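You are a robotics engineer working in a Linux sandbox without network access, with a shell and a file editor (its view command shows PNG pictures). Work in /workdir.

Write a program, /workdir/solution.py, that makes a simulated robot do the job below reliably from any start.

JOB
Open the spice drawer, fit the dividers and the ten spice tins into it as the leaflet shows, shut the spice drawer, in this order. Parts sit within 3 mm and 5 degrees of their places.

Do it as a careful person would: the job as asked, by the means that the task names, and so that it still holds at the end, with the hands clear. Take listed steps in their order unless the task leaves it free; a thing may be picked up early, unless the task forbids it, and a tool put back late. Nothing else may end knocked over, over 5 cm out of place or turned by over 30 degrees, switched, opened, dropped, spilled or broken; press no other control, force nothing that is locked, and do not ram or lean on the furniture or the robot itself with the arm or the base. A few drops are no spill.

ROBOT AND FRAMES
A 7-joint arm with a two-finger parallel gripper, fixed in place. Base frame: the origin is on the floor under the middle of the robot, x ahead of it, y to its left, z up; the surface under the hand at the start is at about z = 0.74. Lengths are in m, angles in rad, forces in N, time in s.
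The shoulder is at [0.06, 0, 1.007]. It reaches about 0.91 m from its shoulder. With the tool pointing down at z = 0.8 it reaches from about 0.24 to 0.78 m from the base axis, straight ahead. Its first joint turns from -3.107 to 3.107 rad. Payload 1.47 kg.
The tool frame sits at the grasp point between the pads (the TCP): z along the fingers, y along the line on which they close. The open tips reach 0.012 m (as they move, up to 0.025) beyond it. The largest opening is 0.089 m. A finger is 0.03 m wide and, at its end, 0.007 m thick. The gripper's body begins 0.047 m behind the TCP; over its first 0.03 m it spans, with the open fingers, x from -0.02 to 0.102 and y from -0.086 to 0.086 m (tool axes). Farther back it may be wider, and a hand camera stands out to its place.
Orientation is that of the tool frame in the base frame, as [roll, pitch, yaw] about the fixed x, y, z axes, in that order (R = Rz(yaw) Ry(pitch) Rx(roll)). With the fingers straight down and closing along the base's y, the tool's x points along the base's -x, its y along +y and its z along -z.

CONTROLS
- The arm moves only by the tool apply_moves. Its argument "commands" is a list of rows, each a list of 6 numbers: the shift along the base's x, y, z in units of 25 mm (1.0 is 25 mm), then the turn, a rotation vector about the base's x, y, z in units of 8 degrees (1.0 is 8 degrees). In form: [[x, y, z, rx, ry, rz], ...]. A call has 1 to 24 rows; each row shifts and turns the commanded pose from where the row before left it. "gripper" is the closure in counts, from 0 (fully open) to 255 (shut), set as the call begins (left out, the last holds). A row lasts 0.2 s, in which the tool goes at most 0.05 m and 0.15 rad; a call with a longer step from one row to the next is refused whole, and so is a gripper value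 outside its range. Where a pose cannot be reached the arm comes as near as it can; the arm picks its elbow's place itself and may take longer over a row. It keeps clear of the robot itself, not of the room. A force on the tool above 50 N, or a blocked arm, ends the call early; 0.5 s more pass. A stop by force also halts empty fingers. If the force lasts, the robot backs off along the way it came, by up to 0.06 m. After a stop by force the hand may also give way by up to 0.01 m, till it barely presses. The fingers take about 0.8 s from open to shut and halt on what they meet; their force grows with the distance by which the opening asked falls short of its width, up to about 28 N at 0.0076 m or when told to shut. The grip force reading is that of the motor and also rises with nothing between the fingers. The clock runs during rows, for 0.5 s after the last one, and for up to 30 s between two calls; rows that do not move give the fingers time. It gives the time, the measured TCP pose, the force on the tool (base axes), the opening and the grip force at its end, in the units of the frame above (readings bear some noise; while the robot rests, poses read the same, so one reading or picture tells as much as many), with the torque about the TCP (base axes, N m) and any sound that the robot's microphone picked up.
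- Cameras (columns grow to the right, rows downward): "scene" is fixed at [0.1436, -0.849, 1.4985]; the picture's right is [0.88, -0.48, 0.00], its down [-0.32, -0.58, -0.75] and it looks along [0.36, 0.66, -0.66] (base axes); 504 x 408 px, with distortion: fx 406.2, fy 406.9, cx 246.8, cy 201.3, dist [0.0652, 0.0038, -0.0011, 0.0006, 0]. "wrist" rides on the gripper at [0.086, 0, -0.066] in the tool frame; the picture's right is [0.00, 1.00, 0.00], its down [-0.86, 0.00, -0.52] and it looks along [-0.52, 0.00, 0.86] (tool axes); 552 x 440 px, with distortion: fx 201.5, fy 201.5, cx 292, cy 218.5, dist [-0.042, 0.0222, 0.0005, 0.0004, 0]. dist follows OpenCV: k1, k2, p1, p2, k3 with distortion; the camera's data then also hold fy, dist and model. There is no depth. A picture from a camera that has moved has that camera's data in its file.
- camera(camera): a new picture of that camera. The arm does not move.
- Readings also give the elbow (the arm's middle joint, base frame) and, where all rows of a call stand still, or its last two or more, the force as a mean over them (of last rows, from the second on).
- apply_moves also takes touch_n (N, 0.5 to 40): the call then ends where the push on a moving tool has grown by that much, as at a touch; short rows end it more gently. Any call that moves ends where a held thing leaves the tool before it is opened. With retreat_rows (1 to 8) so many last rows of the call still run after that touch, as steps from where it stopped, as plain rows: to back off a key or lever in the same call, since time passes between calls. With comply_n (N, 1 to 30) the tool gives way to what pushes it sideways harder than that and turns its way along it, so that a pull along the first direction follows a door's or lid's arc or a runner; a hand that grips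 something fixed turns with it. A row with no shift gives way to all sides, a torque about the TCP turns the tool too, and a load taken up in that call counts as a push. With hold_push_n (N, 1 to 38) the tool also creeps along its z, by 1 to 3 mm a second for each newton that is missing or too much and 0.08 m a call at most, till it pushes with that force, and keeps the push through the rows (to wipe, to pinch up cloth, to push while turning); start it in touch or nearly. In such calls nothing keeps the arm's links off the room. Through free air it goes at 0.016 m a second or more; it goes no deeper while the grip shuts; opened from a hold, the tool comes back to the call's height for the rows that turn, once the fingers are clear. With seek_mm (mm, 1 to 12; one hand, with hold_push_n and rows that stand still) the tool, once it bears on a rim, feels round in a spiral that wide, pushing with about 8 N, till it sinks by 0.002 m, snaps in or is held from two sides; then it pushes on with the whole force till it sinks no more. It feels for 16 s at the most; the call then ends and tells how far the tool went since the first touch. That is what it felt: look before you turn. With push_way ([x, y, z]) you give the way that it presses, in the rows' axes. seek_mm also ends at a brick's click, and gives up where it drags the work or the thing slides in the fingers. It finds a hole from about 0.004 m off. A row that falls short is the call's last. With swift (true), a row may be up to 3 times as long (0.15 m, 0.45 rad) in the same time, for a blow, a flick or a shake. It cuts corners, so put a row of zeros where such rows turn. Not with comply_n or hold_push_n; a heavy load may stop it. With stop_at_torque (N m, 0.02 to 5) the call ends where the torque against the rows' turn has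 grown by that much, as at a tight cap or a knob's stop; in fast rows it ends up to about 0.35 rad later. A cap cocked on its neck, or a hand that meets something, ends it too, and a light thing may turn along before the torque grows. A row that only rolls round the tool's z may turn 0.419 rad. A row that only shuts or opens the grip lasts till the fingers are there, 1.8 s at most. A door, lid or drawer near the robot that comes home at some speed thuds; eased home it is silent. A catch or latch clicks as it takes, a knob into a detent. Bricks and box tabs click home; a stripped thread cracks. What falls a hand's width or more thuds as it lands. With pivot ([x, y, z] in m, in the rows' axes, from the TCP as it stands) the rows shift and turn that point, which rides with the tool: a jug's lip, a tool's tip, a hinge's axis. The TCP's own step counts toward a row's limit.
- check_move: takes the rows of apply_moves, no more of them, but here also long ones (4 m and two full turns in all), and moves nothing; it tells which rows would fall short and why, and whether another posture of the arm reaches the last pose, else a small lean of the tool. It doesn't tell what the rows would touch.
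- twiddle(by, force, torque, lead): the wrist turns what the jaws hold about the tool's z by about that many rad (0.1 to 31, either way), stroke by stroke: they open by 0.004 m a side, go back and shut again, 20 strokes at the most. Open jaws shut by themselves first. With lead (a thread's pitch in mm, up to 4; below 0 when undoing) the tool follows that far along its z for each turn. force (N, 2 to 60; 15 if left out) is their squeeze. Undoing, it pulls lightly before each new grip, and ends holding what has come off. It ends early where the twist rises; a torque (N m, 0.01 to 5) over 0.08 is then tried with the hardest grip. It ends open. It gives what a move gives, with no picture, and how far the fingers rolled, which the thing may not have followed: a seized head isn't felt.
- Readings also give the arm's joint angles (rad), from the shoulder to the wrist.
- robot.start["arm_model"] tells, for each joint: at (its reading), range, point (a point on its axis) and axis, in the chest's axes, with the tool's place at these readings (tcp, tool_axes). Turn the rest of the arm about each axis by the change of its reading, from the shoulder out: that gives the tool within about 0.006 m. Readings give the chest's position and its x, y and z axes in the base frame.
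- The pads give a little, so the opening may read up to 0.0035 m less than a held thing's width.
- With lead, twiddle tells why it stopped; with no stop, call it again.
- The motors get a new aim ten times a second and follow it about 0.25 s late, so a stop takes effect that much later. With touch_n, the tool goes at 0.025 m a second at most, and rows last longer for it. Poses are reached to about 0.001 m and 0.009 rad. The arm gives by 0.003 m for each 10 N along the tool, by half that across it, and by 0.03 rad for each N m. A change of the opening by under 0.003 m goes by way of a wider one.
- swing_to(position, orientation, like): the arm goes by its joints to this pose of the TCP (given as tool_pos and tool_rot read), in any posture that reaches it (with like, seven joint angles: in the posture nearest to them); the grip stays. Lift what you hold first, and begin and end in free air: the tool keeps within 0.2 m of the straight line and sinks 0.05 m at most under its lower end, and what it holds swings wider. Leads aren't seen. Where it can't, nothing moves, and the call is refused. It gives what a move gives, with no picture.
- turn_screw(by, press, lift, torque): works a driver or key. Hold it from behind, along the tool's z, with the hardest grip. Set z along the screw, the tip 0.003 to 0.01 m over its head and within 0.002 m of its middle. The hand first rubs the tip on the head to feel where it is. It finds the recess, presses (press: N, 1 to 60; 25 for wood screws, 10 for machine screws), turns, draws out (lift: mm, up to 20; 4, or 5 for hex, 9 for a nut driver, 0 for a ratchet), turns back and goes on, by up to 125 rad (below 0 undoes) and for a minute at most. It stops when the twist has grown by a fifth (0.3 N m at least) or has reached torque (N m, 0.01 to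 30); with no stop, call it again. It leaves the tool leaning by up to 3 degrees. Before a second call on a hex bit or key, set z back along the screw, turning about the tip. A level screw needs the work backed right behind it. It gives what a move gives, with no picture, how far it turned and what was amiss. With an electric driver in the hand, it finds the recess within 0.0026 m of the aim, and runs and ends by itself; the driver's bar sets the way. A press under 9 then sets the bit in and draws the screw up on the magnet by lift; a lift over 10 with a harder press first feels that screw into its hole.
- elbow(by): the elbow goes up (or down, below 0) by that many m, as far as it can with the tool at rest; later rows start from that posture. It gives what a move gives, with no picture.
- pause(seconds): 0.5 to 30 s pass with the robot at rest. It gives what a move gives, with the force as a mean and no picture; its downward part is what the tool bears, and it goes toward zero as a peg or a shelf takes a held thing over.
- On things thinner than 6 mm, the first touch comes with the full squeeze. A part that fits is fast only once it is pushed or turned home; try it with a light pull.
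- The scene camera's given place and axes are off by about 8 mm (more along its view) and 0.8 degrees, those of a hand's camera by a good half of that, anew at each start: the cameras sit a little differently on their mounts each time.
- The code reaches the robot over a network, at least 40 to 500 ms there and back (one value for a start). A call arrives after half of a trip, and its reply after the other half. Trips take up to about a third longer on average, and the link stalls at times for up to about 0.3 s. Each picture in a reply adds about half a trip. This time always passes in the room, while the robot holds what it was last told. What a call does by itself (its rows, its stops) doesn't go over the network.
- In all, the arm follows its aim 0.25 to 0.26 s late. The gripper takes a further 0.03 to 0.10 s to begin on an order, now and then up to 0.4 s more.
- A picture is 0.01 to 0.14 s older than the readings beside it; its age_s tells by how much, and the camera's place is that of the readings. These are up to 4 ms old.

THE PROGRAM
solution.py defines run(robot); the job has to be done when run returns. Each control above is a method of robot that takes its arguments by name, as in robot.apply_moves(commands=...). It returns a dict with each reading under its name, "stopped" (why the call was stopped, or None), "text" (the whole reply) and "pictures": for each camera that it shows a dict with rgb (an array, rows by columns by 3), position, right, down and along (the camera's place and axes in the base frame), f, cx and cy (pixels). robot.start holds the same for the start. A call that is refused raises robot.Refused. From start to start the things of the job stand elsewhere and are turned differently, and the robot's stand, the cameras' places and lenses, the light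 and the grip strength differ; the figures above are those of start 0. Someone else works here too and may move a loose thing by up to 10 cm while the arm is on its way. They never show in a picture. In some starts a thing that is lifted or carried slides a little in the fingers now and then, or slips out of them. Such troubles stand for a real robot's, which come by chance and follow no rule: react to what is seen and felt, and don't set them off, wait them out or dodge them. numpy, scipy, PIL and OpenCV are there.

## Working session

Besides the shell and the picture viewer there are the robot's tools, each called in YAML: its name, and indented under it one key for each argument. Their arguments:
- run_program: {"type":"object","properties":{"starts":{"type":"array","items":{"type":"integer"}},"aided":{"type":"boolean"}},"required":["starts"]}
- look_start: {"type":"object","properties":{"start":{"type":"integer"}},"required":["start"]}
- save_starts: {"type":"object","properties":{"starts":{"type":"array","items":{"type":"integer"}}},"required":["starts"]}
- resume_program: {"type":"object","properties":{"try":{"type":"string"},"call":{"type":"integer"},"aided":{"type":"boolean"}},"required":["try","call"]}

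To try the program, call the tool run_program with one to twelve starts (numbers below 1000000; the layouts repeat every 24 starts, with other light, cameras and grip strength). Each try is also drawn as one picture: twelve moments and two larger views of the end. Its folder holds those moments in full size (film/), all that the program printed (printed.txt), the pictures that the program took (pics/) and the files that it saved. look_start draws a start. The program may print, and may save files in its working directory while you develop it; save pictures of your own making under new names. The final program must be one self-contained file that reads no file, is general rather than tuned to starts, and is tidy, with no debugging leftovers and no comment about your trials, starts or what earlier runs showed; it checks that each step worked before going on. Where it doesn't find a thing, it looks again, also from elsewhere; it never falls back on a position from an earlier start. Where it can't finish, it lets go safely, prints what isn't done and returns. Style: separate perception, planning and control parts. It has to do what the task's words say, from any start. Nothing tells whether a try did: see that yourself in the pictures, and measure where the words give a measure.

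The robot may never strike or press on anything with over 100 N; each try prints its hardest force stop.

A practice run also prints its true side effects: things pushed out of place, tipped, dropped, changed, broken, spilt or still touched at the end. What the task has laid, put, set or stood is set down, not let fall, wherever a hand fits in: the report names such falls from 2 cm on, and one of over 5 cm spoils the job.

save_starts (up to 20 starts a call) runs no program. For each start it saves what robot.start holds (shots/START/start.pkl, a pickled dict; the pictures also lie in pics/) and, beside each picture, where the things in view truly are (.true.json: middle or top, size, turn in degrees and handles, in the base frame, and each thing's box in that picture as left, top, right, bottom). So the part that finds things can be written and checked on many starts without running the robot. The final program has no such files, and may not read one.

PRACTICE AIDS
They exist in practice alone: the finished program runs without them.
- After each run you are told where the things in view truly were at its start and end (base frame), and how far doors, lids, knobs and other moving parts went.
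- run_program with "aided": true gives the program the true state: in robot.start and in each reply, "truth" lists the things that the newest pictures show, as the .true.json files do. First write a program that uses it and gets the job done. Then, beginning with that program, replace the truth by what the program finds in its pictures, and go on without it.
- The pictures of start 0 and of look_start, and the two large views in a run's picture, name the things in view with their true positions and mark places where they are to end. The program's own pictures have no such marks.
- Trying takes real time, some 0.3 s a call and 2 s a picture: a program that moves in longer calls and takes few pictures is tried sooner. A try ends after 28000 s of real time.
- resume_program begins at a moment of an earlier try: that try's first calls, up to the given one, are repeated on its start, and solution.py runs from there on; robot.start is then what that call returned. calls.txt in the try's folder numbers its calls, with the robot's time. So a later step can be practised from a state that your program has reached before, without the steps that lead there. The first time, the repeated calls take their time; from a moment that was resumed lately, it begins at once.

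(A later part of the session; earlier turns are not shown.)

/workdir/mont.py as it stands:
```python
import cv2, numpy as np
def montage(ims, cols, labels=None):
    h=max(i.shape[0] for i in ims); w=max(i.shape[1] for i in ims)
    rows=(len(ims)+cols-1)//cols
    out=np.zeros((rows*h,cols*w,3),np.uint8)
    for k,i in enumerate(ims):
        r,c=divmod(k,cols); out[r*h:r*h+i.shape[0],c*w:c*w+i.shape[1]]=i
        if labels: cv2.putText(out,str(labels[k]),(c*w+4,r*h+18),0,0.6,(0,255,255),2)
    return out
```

View /workdir/pics/m_scene0.png

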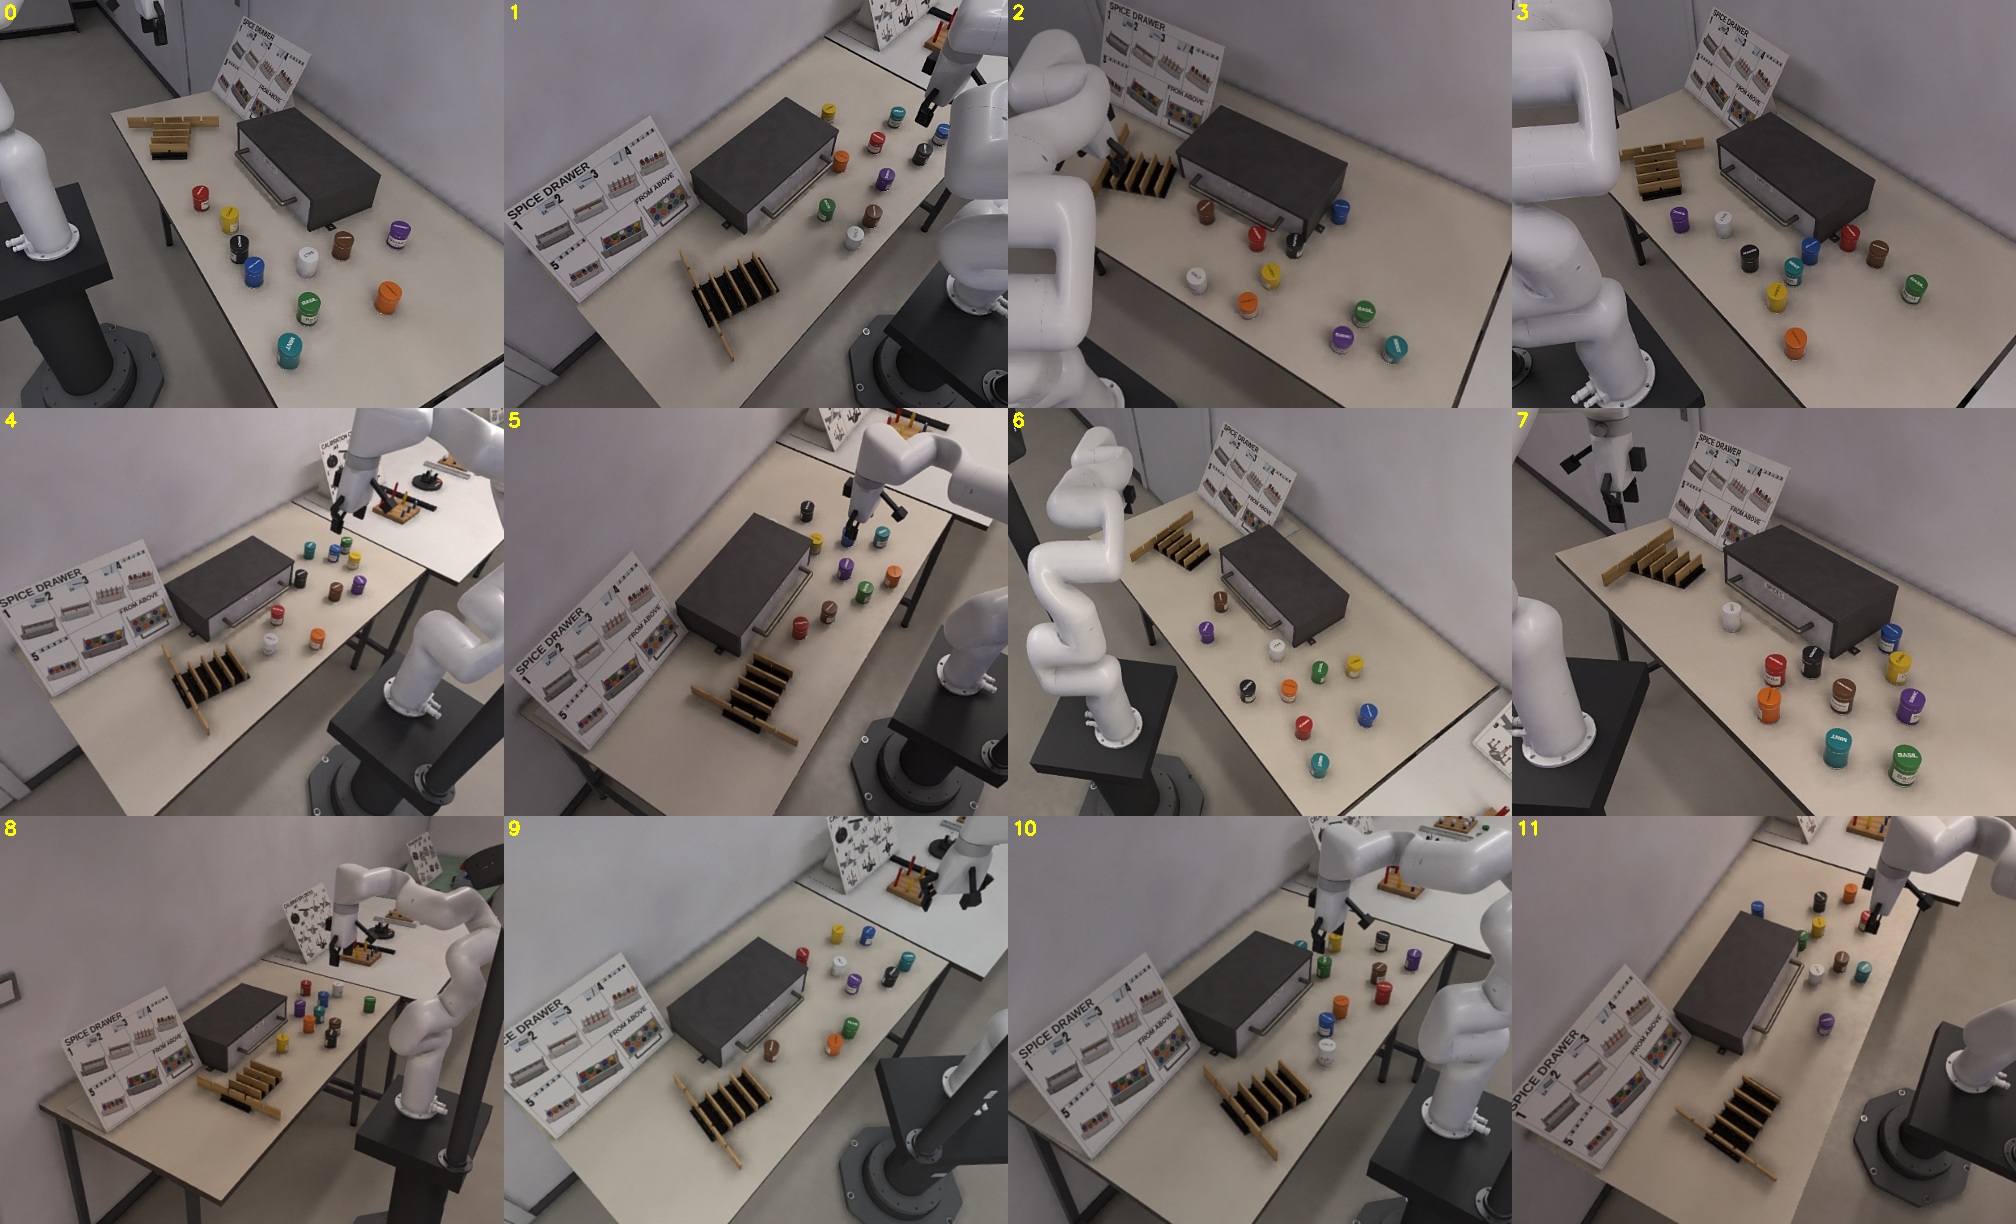

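View /workdir/pics/m_scene1.png

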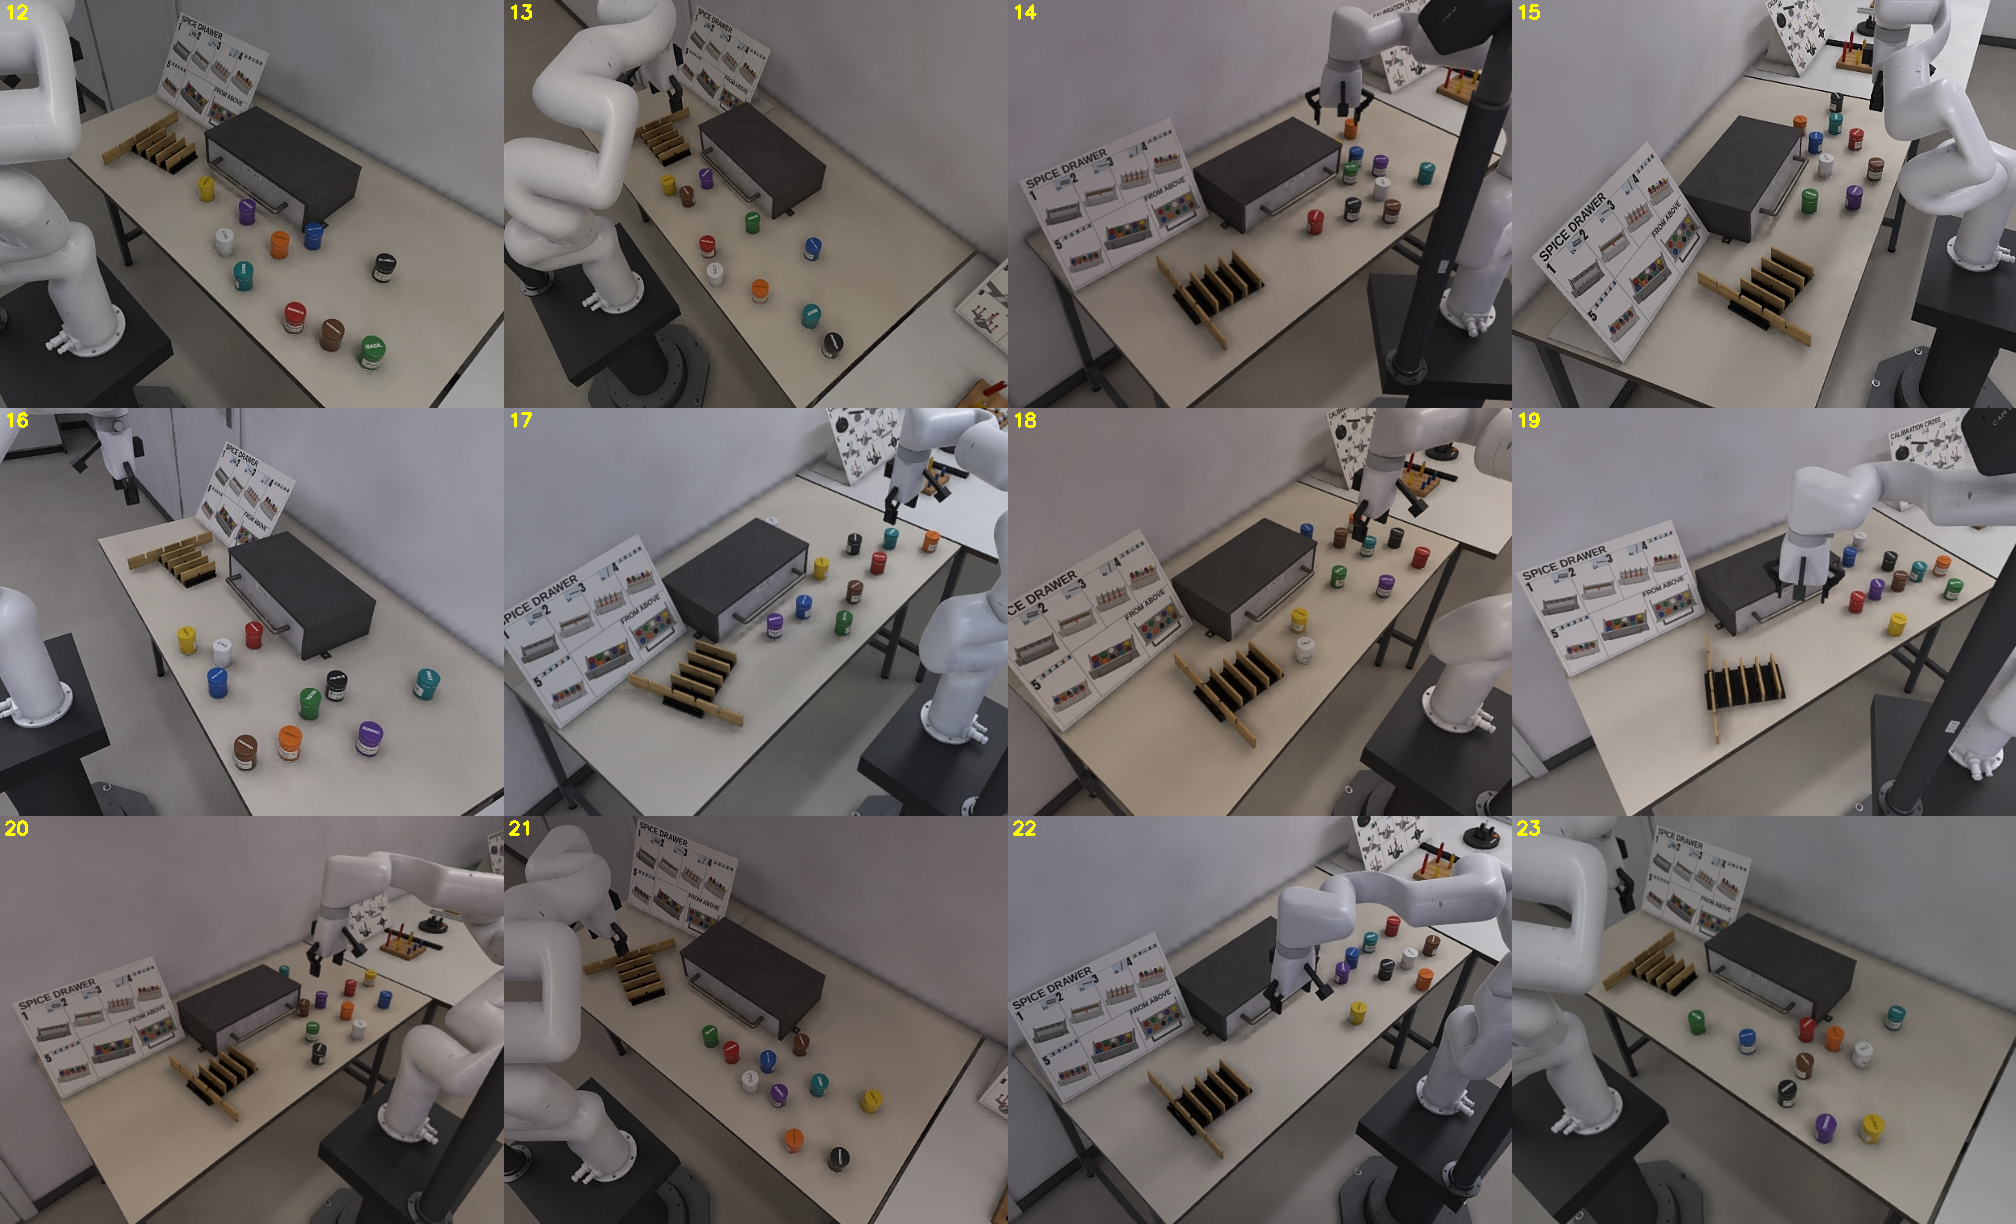

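```bash
cd /workdir; cat > truth.py <<'E'
import json, numpy as np
def start_truth(k):
    T={}; shorts=[]
    for c in ['scene','wrist']:
        for t in json.load(open(f'/workdir/shots/{k}/pics/000_{c}.true.json'))['things']:
            if t['name']=='short divider':
                if not any(np.allclose(t['centre'],s['centre']) for s in shorts): shorts.append(t)
            else: T.setdefault(t['name'],t)
    T['shorts']=shorts
    return T
E
python -c "
import cv2, numpy as np
from truth import *
from mont import montage
ims=[]
col={'paprika':(0,0,220),'basil':(0,150,0),'salt':(230,230,230),'sumac':(160,0,120),'curry':(0,220,220),'poppy seed':(220,60,0),'turmeric':(0,130,255),'pepper':(0,0,0),'mint':(160,160,0),'cinnamon':(30,60,110)}
for k in range(24):
    T=start_truth(k); d=T['spice drawer']; a=-np.array(d['axis'][:2]); a/=np.linalg.norm(a); b=np.array([-a[1],a[0]]); h=np.array(d['handles'][0][:2])
    L=lambda p: np.array([(np.array(p[:2])-h)@a,(np.array(p[:2])-h)@b])
    S=400
    px=lambda q:(int(250-q[1]*S),int(130-q[0]*S))
    im=np.full((330,520,3),170,np.uint8)
    cv2.rectangle(im,px((0.03,0.17)),px((0.21,-0.17)),(60,60,60),-1)
    cv2.rectangle(im,px((0.03,0.165)),px((0.03-0.175,-0.165)),(60,60,60),1)
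    cv2.line(im,px((-0.175,0.11)),px((-0.175,-0.11)),(60,60,60),2)
    o=L([0,0]); cv2.circle(im,px(o),int(0.78*S),(0,0,255),1)
    s=''
    for n,t in T.items():
        if n.endswith('tin'):
            q=L(t['centre']); cv2.circle(im,px(q),int(0.023*S),col[n[:-4]],-1)
            r=np.hypot(*t['centre'][:2])
            if r>0.76: s+=f' far({r:.2f})'
            if abs(q[1])<0.19 and q[0]>-0.21: s+=f' path({q[0]:.3f},{q[1]:.3f})'
    for t in T['shorts']+[T['long divider']]:
        u=np.array([np.cos(np.radians(t['yaw'])),np.sin(np.radians(t['yaw']))])*t['size'][0]/2; c=np.array(t['centre'][:2])
        cv2.line(im,px(L(c-u)),px(L(c+u)),(40,120,170),2)
    print(k,np.round(o,3),s)
    ims.append(im)
cv2.imwrite('pics/layouts.png',montage(ims,4,list(range(24))))
"
```

```text
0 [-0.606  0.07 ]  path(-0.167,0.017) far(0.91) path(-0.134,-0.096) far(0.85) far(0.77)
1 [-0.556 -0.08 ]  path(-0.084,-0.003) path(-0.195,0.018) path(-0.005,-0.171) path(-0.190,-0.074)
2 [-0.606 -0.03 ]  path(-0.031,-0.102) path(-0.206,-0.045) path(-0.101,-0.187) far(0.79) path(-0.193,-0.182) path(-0.035,0.056)
3 [-0.556 -0.18 ]  path(-0.104,-0.008) path(-0.181,0.079) path(-0.124,-0.137)
4 [-0.556 -0.08 ]  path(-0.049,-0.025) path(-0.118,0.082) path(-0.205,-0.039)
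5 [-0.556 -0.08 ]  path(-0.062,0.043) path(-0.160,-0.171) far(0.78) far(0.76) path(-0.105,-0.049)
6 [-0.556 -0.08 ]  path(-0.156,-0.012) path(-0.051,0.066)
7 [-0.556  0.02 ]  path(-0.105,-0.170) path(-0.062,0.035) far(0.78)
8 [-0.606  0.02 ]  far(0.83) far(0.78) path(-0.048,-0.018) path(-0.065,-0.189) path(-0.178,-0.141)
9 [-0.556 -0.18 ]  path(-0.169,-0.153) path(-0.168,-0.070) path(-0.042,0.071)
10 [-0.556  0.07 ]  path(-0.162,0.071) far(0.77) path(-0.110,-0.023) path(-0.108,-0.111) far(0.77)
11 [-0.606 -0.03 ]  path(-0.047,-0.134) path(-0.140,0.019) far(0.88) far(0.77)
12 [-0.556 -0.08 ]  path(-0.147,-0.103) path(-0.035,-0.063) path(-0.058,0.080)
13 [-0.506 -0.13 ]  path(-0.186,-0.175) path(-0.031,-0.189) path(-0.041,0.048) path(-0.154,0.099) path(-0.132,0.022)
14 [-0.556  0.02 ]  path(-0.083,0.044) far(0.81) path(-0.118,-0.073) path(-0.198,-0.146)
15 [-0.556  0.02 ]  path(-0.059,0.016) path(-0.050,-0.162) path(-0.169,-0.045) far(0.78) far(0.80)
16 [-0.606 -0.03 ]  path(-0.037,-0.090) path(-0.135,-0.108) path(-0.195,-0.024) path(-0.189,-0.189) far(0.92)
17 [-0.606  0.02 ]  path(-0.189,-0.065) far(0.91) path(-0.053,0.068) path(-0.067,-0.044)
18 [-0.556  0.02 ]  path(-0.147,0.115) path(-0.073,0.038) far(0.79) far(0.80)
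19 [-0.606 -0.03 ]  path(-0.081,-0.174) far(0.84) far(0.76)
20 [-0.556 -0.03 ]  path(-0.106,-0.108) path(-0.194,-0.040) far(0.84) path(0.009,-0.189)
21 [-0.556 -0.08 ]  path(-0.095,-0.128) path(-0.094,-0.045)
22 [-0.556 -0.08 ]  path(-0.176,-0.132)
23 [-0.556  0.07 ]  path(-0.161,0.054) path(-0.128,-0.101) far(0.87)
```

View /workdir/pics/layouts.png

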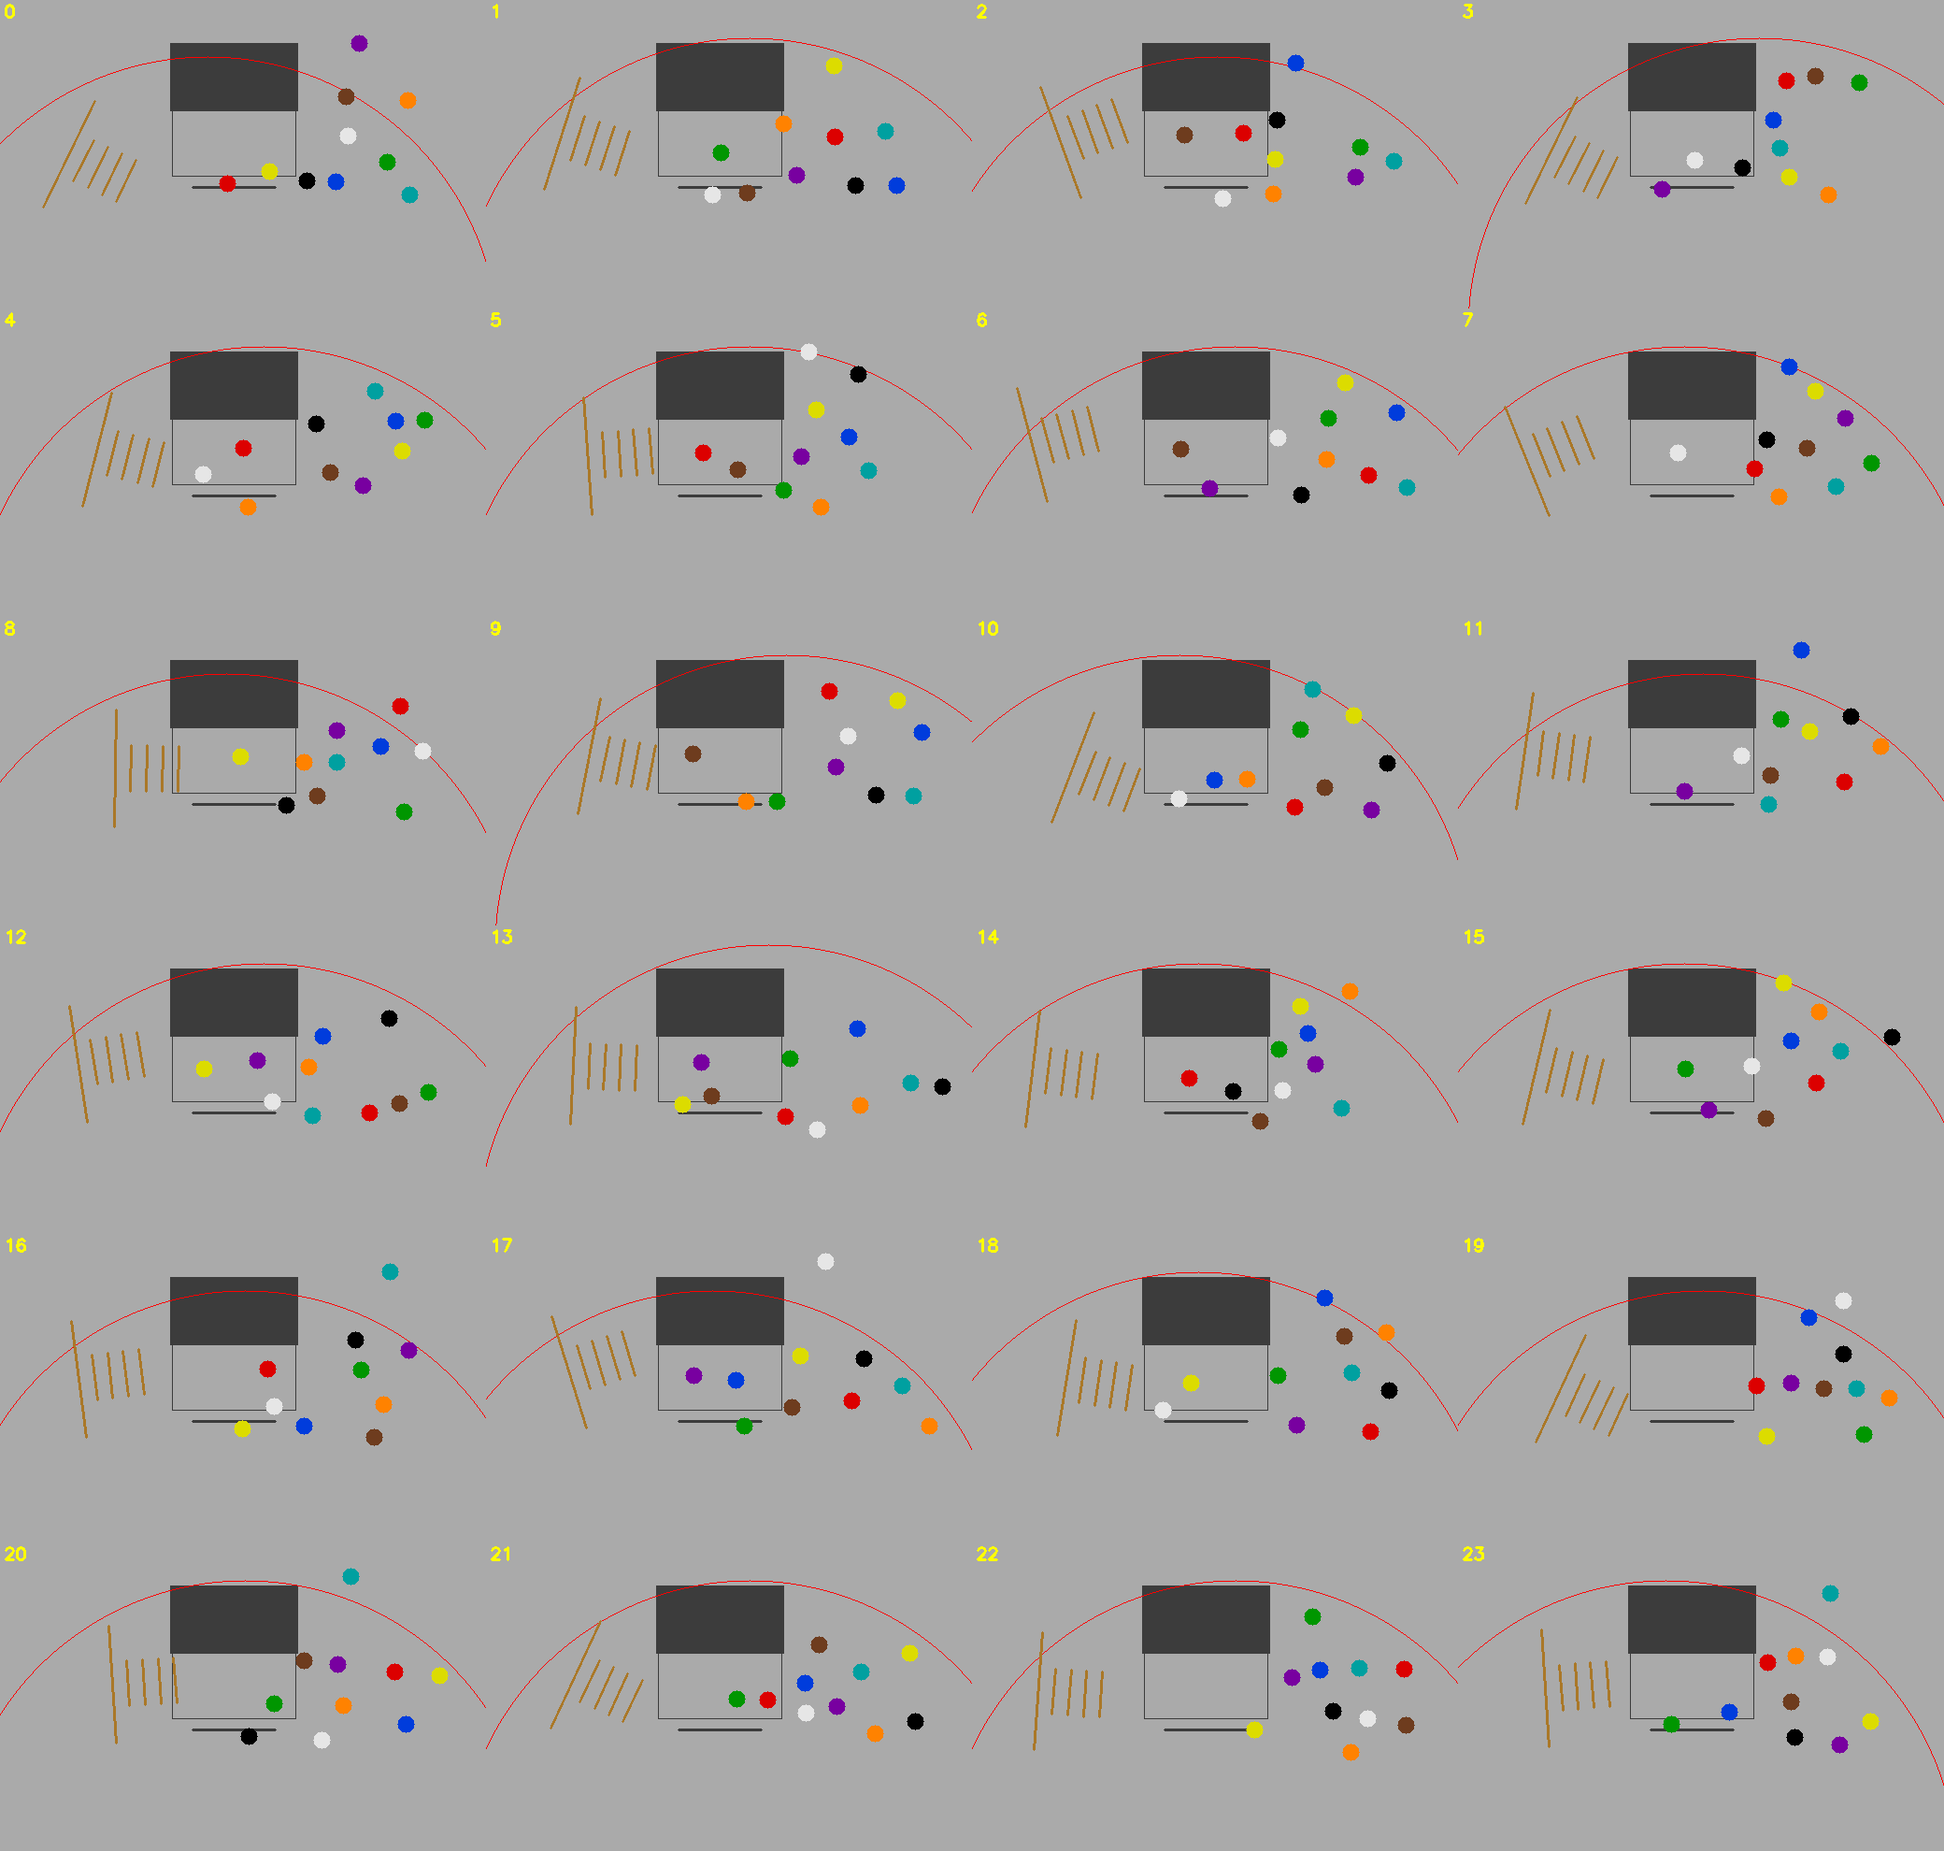

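```bash
cd /workdir; cat > explib.py <<'E'
import numpy as np, pickle, os
from scipy.spatial.transform import Rotation as Rot
def Rz(a): return Rot.from_euler('z',a).as_matrix()
def Ry(a): return Rot.from_euler('y',a).as_matrix()
DOWN=np.diag([-1.,1,-1])
def down(yaw=0,lean=0):
    return Rz(yaw)@Ry(-lean)@DOWN
class A:
    def __init__(s,robot):
        s.r=robot; s.last=robot.start; s.n=0; s.sync(); s.log=[]
    def sync(s):
        s.p=np.array(s.last['tool_pos'],float); s.R=Rot.from_euler('xyz',s.last['tool_rot']).as_matrix()
    def rows(s,p,R,v=0.04,w=0.13):
        d=np.array(p)-s.p; rv=Rot.from_matrix(R@s.R.T).as_rotvec()
        n=int(max(1,np.ceil(np.linalg.norm(d)/v),np.ceil(np.linalg.norm(rv)/w)))
        return [list(np.r_[d/n/0.025,rv/n/np.radians(8)])]*n
    def go(s,p,R=None,v=0.04,w=0.13,show=True,**k):
        R=s.R if R is None else R
        rows=s.rows(p,R,v,w)
        for i in range(0,len(rows),24):
            s.last=s.r.apply_moves(commands=[[float(x) for x in r] for r in rows[i:i+24]],**k)
            if s.last['stopped']: break
        s.p=np.array(p,float); s.R=R
        e=np.array(s.last['tool_pos'])-s.p; er=Rot.from_matrix(Rot.from_euler('xyz',s.last['tool_rot']).as_matrix()@R.T).as_rotvec()
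        if show: print('go',np.round(p,4),'err mm',np.round(e*1e3,1),'deg',np.round(np.degrees(er),2),s.last['stopped'],'F',s.last['wrist_force'],'w',s.last['width'],'t',s.last['time'],list(s.last.get('pictures',{})))
        if s.last['stopped']: print(s.last['text']); s.sync()
        return s.last
    def grip(s,g,n=1):
        s.last=s.r.apply_moves(commands=[[0]*6]*n,gripper=g); print('grip',g,s.last['width'],s.last['gripper_force'],s.last['tool_pos'],s.last['wrist_force']); return s.last
    def pic(s,name,cam='wrist'):
        r=s.r.camera(camera=cam)
        d=dict(r); d['last']={k:v for k,v in s.last.items() if k!='pictures'}
        pickle.dump(d,open(f'{name}.pkl','wb')); return r
E
cat > head.py <<'E'
E
cat explib.py > solution.py; cat >> solution.py <<'E'
def run(robot):
    print(os.getcwd(), os.listdir('.'), [m for m in dir(robot) if m[0]!='_'])
    a=A(robot)
    r=a.go([0.55,0.33,1.0],down(0,0.3)); print(r['text'], list(r))
    r=a.pic('l0'); print(r['text'], list(r))
    a.go([0.68,0.34,0.98],down(0,0.6)); a.pic('l1')
    a.go([0.70,0.22,0.92],down(0,0.6)); a.pic('l2')
    a.go([0.70,0.42,0.92],down(0,0.6)); a.pic('l3')
    a.go([0.74,0.24,1.02],down(0,0.7)); a.pic('l4')
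    a.go([0.74,0.42,1.02],down(0,0.7)); a.pic('l5')
    a.go([0.55,0.3,1.0],down(0,0)); 
    a.go([0.52,0.28,0.86],down(-0.45,0)); a.pic('r0')
    a.go([0.45,0.25,0.86],down(1.12,0)); a.pic('r1')
    a.go([0.45,0.15,0.84],down(1.12,0)); a.pic('r2')
    a.go([0.45,0.15,0.92],down(0,0));
    a.go([0.58,-0.07,0.90],down(0,0)); a.pic('d0')
    a.go([0.58,0.08,0.88],down(0,0)); a.pic('d1')
    a.go([0.46,-0.053,0.86],down(0,0)); a.pic('t0')
    for g in [50,100,150,200,230,255,0]:
        a.grip(g); a.pic(f'g{g}')
    rows=a.rows([0.816,-0.407,0.785],down(-0.5,0.0))
    print(robot.check_move(commands=rows))
E
```

```text
(no output)
```

run_program:
  starts: [0]
  aided: true

```text
start 0: the program ran to its end; ended at 49 s after 41 calls; force stops 0; side effects: none; picture: runs/003_start0/film.png
truly, at the start (base frame, m): spice drawer middle [0.698, -0.07, 0.781], slid to 0.0 (shut 0.0, open 0.175); long divider middle [0.519, 0.369, 0.768], turned -26.0 degrees; short divider middle [0.501, 0.331, 0.768], turned -26.0 degrees; short divider middle [0.483, 0.293, 0.768], turned -26.0 degrees; short divider middle [0.465, 0.255, 0.768], turned -26.0 degrees; short divider middle [0.447, 0.217, 0.768], turned -26.0 degrees; paprika tin middle [0.439, -0.053, 0.77], turned 43.0 degrees; basil tin middle [0.497, -0.48, 0.77], turned -6.0 degrees; salt tin middle [0.568, -0.375, 0.77], turned -175.0 degrees; sumac tin middle [0.816, -0.407, 0.77], turned -45.0 degrees; curry tin middle [0.472, -0.166, 0.77], turned 40.0 degrees; poppy seed tin middle [0.444, -0.343, 0.77], turned -164.0 degrees; turmeric tin middle [0.663, -0.535, 0.77], turned 93.0 degrees; pepper tin middle [0.447, -0.267, 0.77], turned -113.0 degrees; mint tin middle [0.411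, -0.54, 0.77], turned -148.0 degrees; cinnamon tin middle [0.672, -0.372, 0.77], turned 156.0 degrees
truly, at the end (base frame, m): spice drawer middle [0.698, -0.07, 0.781], slid to 0.0 (shut 0.0, open 0.175); long divider middle [0.519, 0.369, 0.768], turned -26.0 degrees; short divider middle [0.483, 0.293, 0.768], turned -26.0 degrees; short divider middle [0.465, 0.255, 0.768], turned -26.0 degrees; short divider middle [0.447, 0.217, 0.768], turned -26.0 degrees; paprika tin middle [0.439, -0.053, 0.77], turned 43.0 degrees; basil tin middle [0.497, -0.48, 0.77], turned -6.0 degrees; salt tin middle [0.568, -0.375, 0.77], turned -175.0 degrees; sumac tin middle [0.816, -0.407, 0.77], turned -45.0 degrees; curry tin middle [0.472, -0.166, 0.77], turned 40.0 degrees; poppy seed tin middle [0.444, -0.343, 0.77], turned -164.0 degrees; turmeric tin middle [0.663, -0.535, 0.77], turned 93.0 degrees; pepper tin middle [0.447, -0.267, 0.77], turned -113.0 degrees; mint tin middle [0.411, -0.54, 0.77], turned -148.0 degrees; cinnamon tin middle [0.672, -0.372, 0.77], turned 156.0 degrees; divider rack middle [0.483, 0.293, 0.75], turned -116.0 degrees
truly, parts that move: spice drawer slides from 0 (shut) to 175 (open) mm: 0 at the start, 0 to 0 on the way, 0 at the end
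)', 'would fall short': 'row 10, 11, 12, 13 (row 10: joint 7 at its end (1 is at the shoulder); short by 0.029 m and 0.017 rad; no clear posture reaches the last pose from here)', 'truth': [{'name': 'spice drawer', 'centre': [0.698, -0.07, 0.781], 'handles': [[0.606, -0.07, 0.798]], 'moves': 'slides', 'axis': [-1.0, 0.0, 0.0], 'now': 0.0, 'shut_open': [0.0, 0.175]}, {'name': 'long divider', 'centre': [0.519, 0.369, 0.768], 'size': [0.313, 0.006, 0.04], 'yaw': -26.0, 'tilt': 0, 'foot_top_z': [0.748, 0.788]}, {'name': 'short divider', 'centre': [0.501, 0.331, 0.768], 'size': [0.121, 0.006, 0.04], 'yaw': -26.0, 'tilt': 0, 'foot_top_z': [0.748, 0.788]}, {'name': 'short divider', 'centre': [0.483, 0.293, 0.768], 'size': [0.121, 0.006, 0.04], 'yaw': -26.0, 'tilt': 0, 'foot_top_z': [0.748, 0.788]}, {'name': 'short divider', 'centre': [0.465, 0.255, 0.768], 'size': [0.121, 0.006, 0.04], 'yaw': -26.0, 'tilt': 0, 'foot_top_z': [0.748, 0.788]}, {'name': 'short divider', 'centre': [0.447, 0.217, 0.768], 'size': [0.121, 0.006, 0.04], 'yaw': -26.0, 'tilt': 0, 'foot_top_z': [0.748, 0.788]}, {'name': 'paprika tin', 'centre': [0.439, -0.053, 0.77], 'size': [0.046, 0.046, 0.06], 'yaw': 43.0, 'tilt': 0, 'foot_top_z': [0.74, 0.8]}, {'name': 'basil tin', 'centre': [0.497, -0.48, 0.77], 'size': [0.046, 0.046, 0.06], 'yaw': -6.0, 'tilt': 0, 'foot_top_z': [0.74, 0.8]}, {'name': 'salt tin', 'centre': [0.568, -0.375, 0.77], 'size': [0.046, 0.046, 0.06], 'yaw': -175.0, 'tilt': 0, 'foot_top_z': [0.74, 0.8]}, {'name': 'sumac tin', 'centre': [0.816, -0.407, 0.77], 'size': [0.046, 0.046, 0.06], 'yaw': -45.0, 'tilt': 0, 'foot_top_z': [0.74, 0.8]}, {'name': 'curry tin', 'centre': [0.472, -0.166, 0.77], 'size': [0.046, 0.046, 0.06], 'yaw': 40.0, 'tilt': 0, 'foot_top_z': [0.74, 0.8]}, {'name': 'poppy seed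 tin', 'centre': [0.444, -0.343, 0.77], 'size': [0.046, 0.046, 0.06], 'yaw': -164.0, 'tilt': 0, 'foot_top_z': [0.74, 0.8]}, {'name': 'turmeric tin', 'centre': [0.663, -0.535, 0.77], 'size': [0.046, 0.046, 0.06], 'yaw': 93.0, 'tilt': 0, 'foot_top_z': [0.74, 0.8]}, {'name': 'pepper tin', 'centre': [0.447, -0.267, 0.77], 'size': [0.046, 0.046, 0.06], 'yaw': -113.0, 'tilt': 0, 'foot_top_z': [0.74, 0.8]}, {'name': 'mint tin', 'centre': [0.411, -0.54, 0.77], 'size': [0.046, 0.046, 0.06], 'yaw': -148.0, 'tilt': 0, 'foot_top_z': [0.74, 0.8]}, {'name': 'cinnamon tin', 'centre': [0.672, -0.372, 0.77], 'size': [0.046, 0.046, 0.06], 'yaw': 156.0, 'tilt': 0, 'foot_top_z': [0.74, 0.8]}], 'pictures': {}}
```

```bash
cd /workdir; ls runs runs/003_start0 runs/003_start0/pics | head -70; cut -c1-400 runs/003_start0/printed.txt | head -90
```

```text
runs:
003_start0

runs/003_start0:
calls.txt
d0.pkl
d1.pkl
film
film.png
g0.pkl
g100.pkl
g150.pkl
g200.pkl
g230.pkl
g255.pkl
g50.pkl
l0.pkl
l1.pkl
l2.pkl
l3.pkl
l4.pkl
l5.pkl
pics
printed.txt
r0.pkl
r1.pkl
r2.pkl
solution.py
t0.pkl

runs/003_start0/pics:
000_scene.json
000_scene.png
000_wrist.json
000_wrist.png
002_wrist.json
002_wrist.png
004_wrist.json
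004_wrist.png
007_wrist.json
007_wrist.png
009_wrist.json
009_wrist.png
012_wrist.json
012_wrist.png
014_wrist.json
014_wrist.png
018_wrist.json
018_wrist.png
020_wrist.json
020_wrist.png
023_wrist.json
023_wrist.png
027_wrist.json
027_wrist.png
029_wrist.json
029_wrist.png
031_wrist.json
031_wrist.png
034_wrist.json
034_wrist.png
036_wrist.json
036_wrist.png
038_wrist.json
038_wrist.png
041_wrist.json
041_wrist.png
043_wrist.json
043_wrist.png
045_wrist.json
/workdir/runs/003_start0 ['.link', 'solution.py', 'printed.txt', 'pics'] ['Refused', 'start']
go [0.55 0.33 1.  ] err mm [-1.2 -1.2 -0.4] deg [-0.03  0.29 -0.1 ] None F [-0.3, 0.1, 0.9] w 0.0888 t 1.7 []
time: 1.7
tool_pos: [0.5488, 0.3288, 0.9996]
tool_rot: [-3.141, 0.295, 3.14]
wrist_force: [-0.3, 0.1, 0.9]
wrist_torque: [0.01, 0.0, 0.0]
width: 0.0888
gripper_force: 0.1
joint angles: [0.585, 0.209, 0.072, 1.765, -0.237, 0.944, -2.368]
elbow: [0.1508, 0.0646, 1.2849]
joints allow a turn about the tool's z of: [5.585, -0.698]
chest position: [-0.0001, 0.0, 1.0071]
chest axes: [[1.0, 0.0, 0.0001], [0.0, 1.0, 0.0001], [-0.0001, -0.0001, 1.0]] ['stopped', 'text', 'time', 'tool_pos', 'tool_rot', 'wrist_force', 'wrist_torque', 'width', 'gripper_force', 'joint angles', 'elbow', "joints allow a turn about the tool's z of", 'chest position', 'chest axes', 'truth', 'pictures']
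taken ['stopped', 'text', 'taken', 'truth', 'pictures']
go [0.68 0.34 0.98] err mm [-0.2 -2.9 -2.1] deg [-0.17  0.06  0.09] None F [0.6, -0.4, 1.0] w 0.0888 t 3.7 []
go [0.7  0.22 0.92] err mm [ 0.1  1.4 -1.8] deg [-0.17 -0.11  0.09] None F [-0.2, 0.4, 0.2] w 0.0888 t 6.5 []
go [0.7  0.42 0.92] err mm [0.8 1.4 1.9] deg [-0.17 -0.11 -0.03] None F [-0.3, -0.6, 0.7] w 0.0888 t 9.5 []
go [0.74 0.24 1.02] err mm [-1.6  0.3 -1.4] deg [-0.07  0.11  0.32] None F [1.1, 0.8, -0.8] w 0.0888 t 11.9 []
go [0.74 0.42 1.02] err mm [-0.5 -0.7 -0.6] deg [-0.16 -0.    0.13] None F [0.1, -0.1, 0.8] w 0.0888 t 14.2 []
go [0.55 0.3  1.  ] err mm [-1.4 -0.4  2.8] deg [ 0.32 -0.17  0.03] None F [0.3, -0.8, 0.0] w 0.0888 t 16.8 []
go [0.52 0.28 0.86] err mm [0.5 1.9 1.8] deg [ 0.09 -0.3   0.2 ] None F [-0.6, 0.0, -0.8] w 0.0888 t 19.1 []
go [0.45 0.25 0.86] err mm [0.9 0.7 0.2] deg [ 0.22 -0.21  0.15] None F [0.0, 0.0, 0.3] w 0.0888 t 23.1 []
go [0.45 0.15 0.84] err mm [ 3.2  2.6 -0.1] deg [-0.04 -0.08  0.15] None F [-0.4, 0.1, 0.2] w 0.0888 t 25.7 []
go [0.45 0.15 0.92] err mm [ 0.6  0.5 -0.2] deg [-0.03 -0.17  0.26] None F [0.0, 1.2, -0.2] w 0.0888 t 29.5 []
go [ 0.58 -0.07  0.9 ] err mm [-1.8  0.3 -0.6] deg [ 0.21 -0.11  0.02] None F [0.0, -0.7, 0.6] w 0.0888 t 31.7 []
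go [0.58 0.08 0.88] err mm [-0.4  1.7  5.4] deg [-0.09 -0.23 -0.09] None F [-0.2, 0.3, 0.3] w 0.0888 t 33.8 []
go [ 0.46  -0.053  0.86 ] err mm [-1.   0.9  2.7] deg [ 0.09 -0.23 -0.09] None F [-0.3, -0.6, -0.6] w 0.0888 t 36.2 []
grip 50 0.0718 0.1 [0.4594, -0.0519, 0.8627] [0.2, 0.4, -1.2]
grip 100 0.0539 0.0 [0.4594, -0.0519, 0.8627] [-0.5, 0.2, -0.2]
grip 150 0.0367 0.0 [0.4594, -0.0519, 0.8627] [-1.0, 0.7, 0.0]
grip 200 0.0188 0.1 [0.4594, -0.0519, 0.8627] [-0.2, 0.3, 0.0]
grip 230 0.0078 0.0 [0.4594, -0.0519, 0.8627] [0.1, -0.1, 0.0]
grip 255 0.0 21.9 [0.4594, -0.0519, 0.8627] [0.0, 0.4, -0.4]
grip 0 0.0887 0.1 [0.4594, -0.0519, 0.8627] [-0.2, -0.5, 1.0]
{'stopped': None, 'text': 'would fall short: row 10, 11, 12, 13 (row 10: joint 7 at its end (1 is at the shoulder); short by 0.029 m and 0.017 rad; no clear posture reaches the last pose from here)', 'would fall short': 'row 10, 11, 12, 13 (row 10: joint 7 at its end (1 is at the shoulder); short by 0.029 m and 0.017 rad; no clear posture reaches the last pose from here)', 'truth': [{'name': 'spic
```

```bash
cd /workdir; cat > show.py <<'E'
import sys,pickle,cv2,numpy as np
from mont import montage
def load(f,cam='wrist'):
    d=pickle.load(open(f,'rb')); return d['pictures'][cam] if cam in d['pictures'] else list(d['pictures'].values())[0]
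if __name__=='__main__':
    out,dirn,scale,cols,rot=sys.argv[1],sys.argv[2],float(sys.argv[3]),int(sys.argv[4]),int(sys.argv[5]); names=sys.argv[6:]
    ims=[]
    for n in names:
        im=load(f'{dirn}/{n}.pkl')['rgb'][:,:,::-1]
        if rot: im=im[:380][::-1,::-1]
        ims.append(cv2.resize(np.ascontiguousarray(im),None,fx=scale,fy=scale,interpolation=cv2.INTER_CUBIC))
    cv2.imwrite(out,montage(ims,cols,names))
E
python show.py pics/a.png runs/003_start0 1.7 2 1 l1 l2 l3 l4; python show.py pics/b.png runs/003_start0 1.7 2 1 r0 r1 r2 d1
```

```text
(no output)
```

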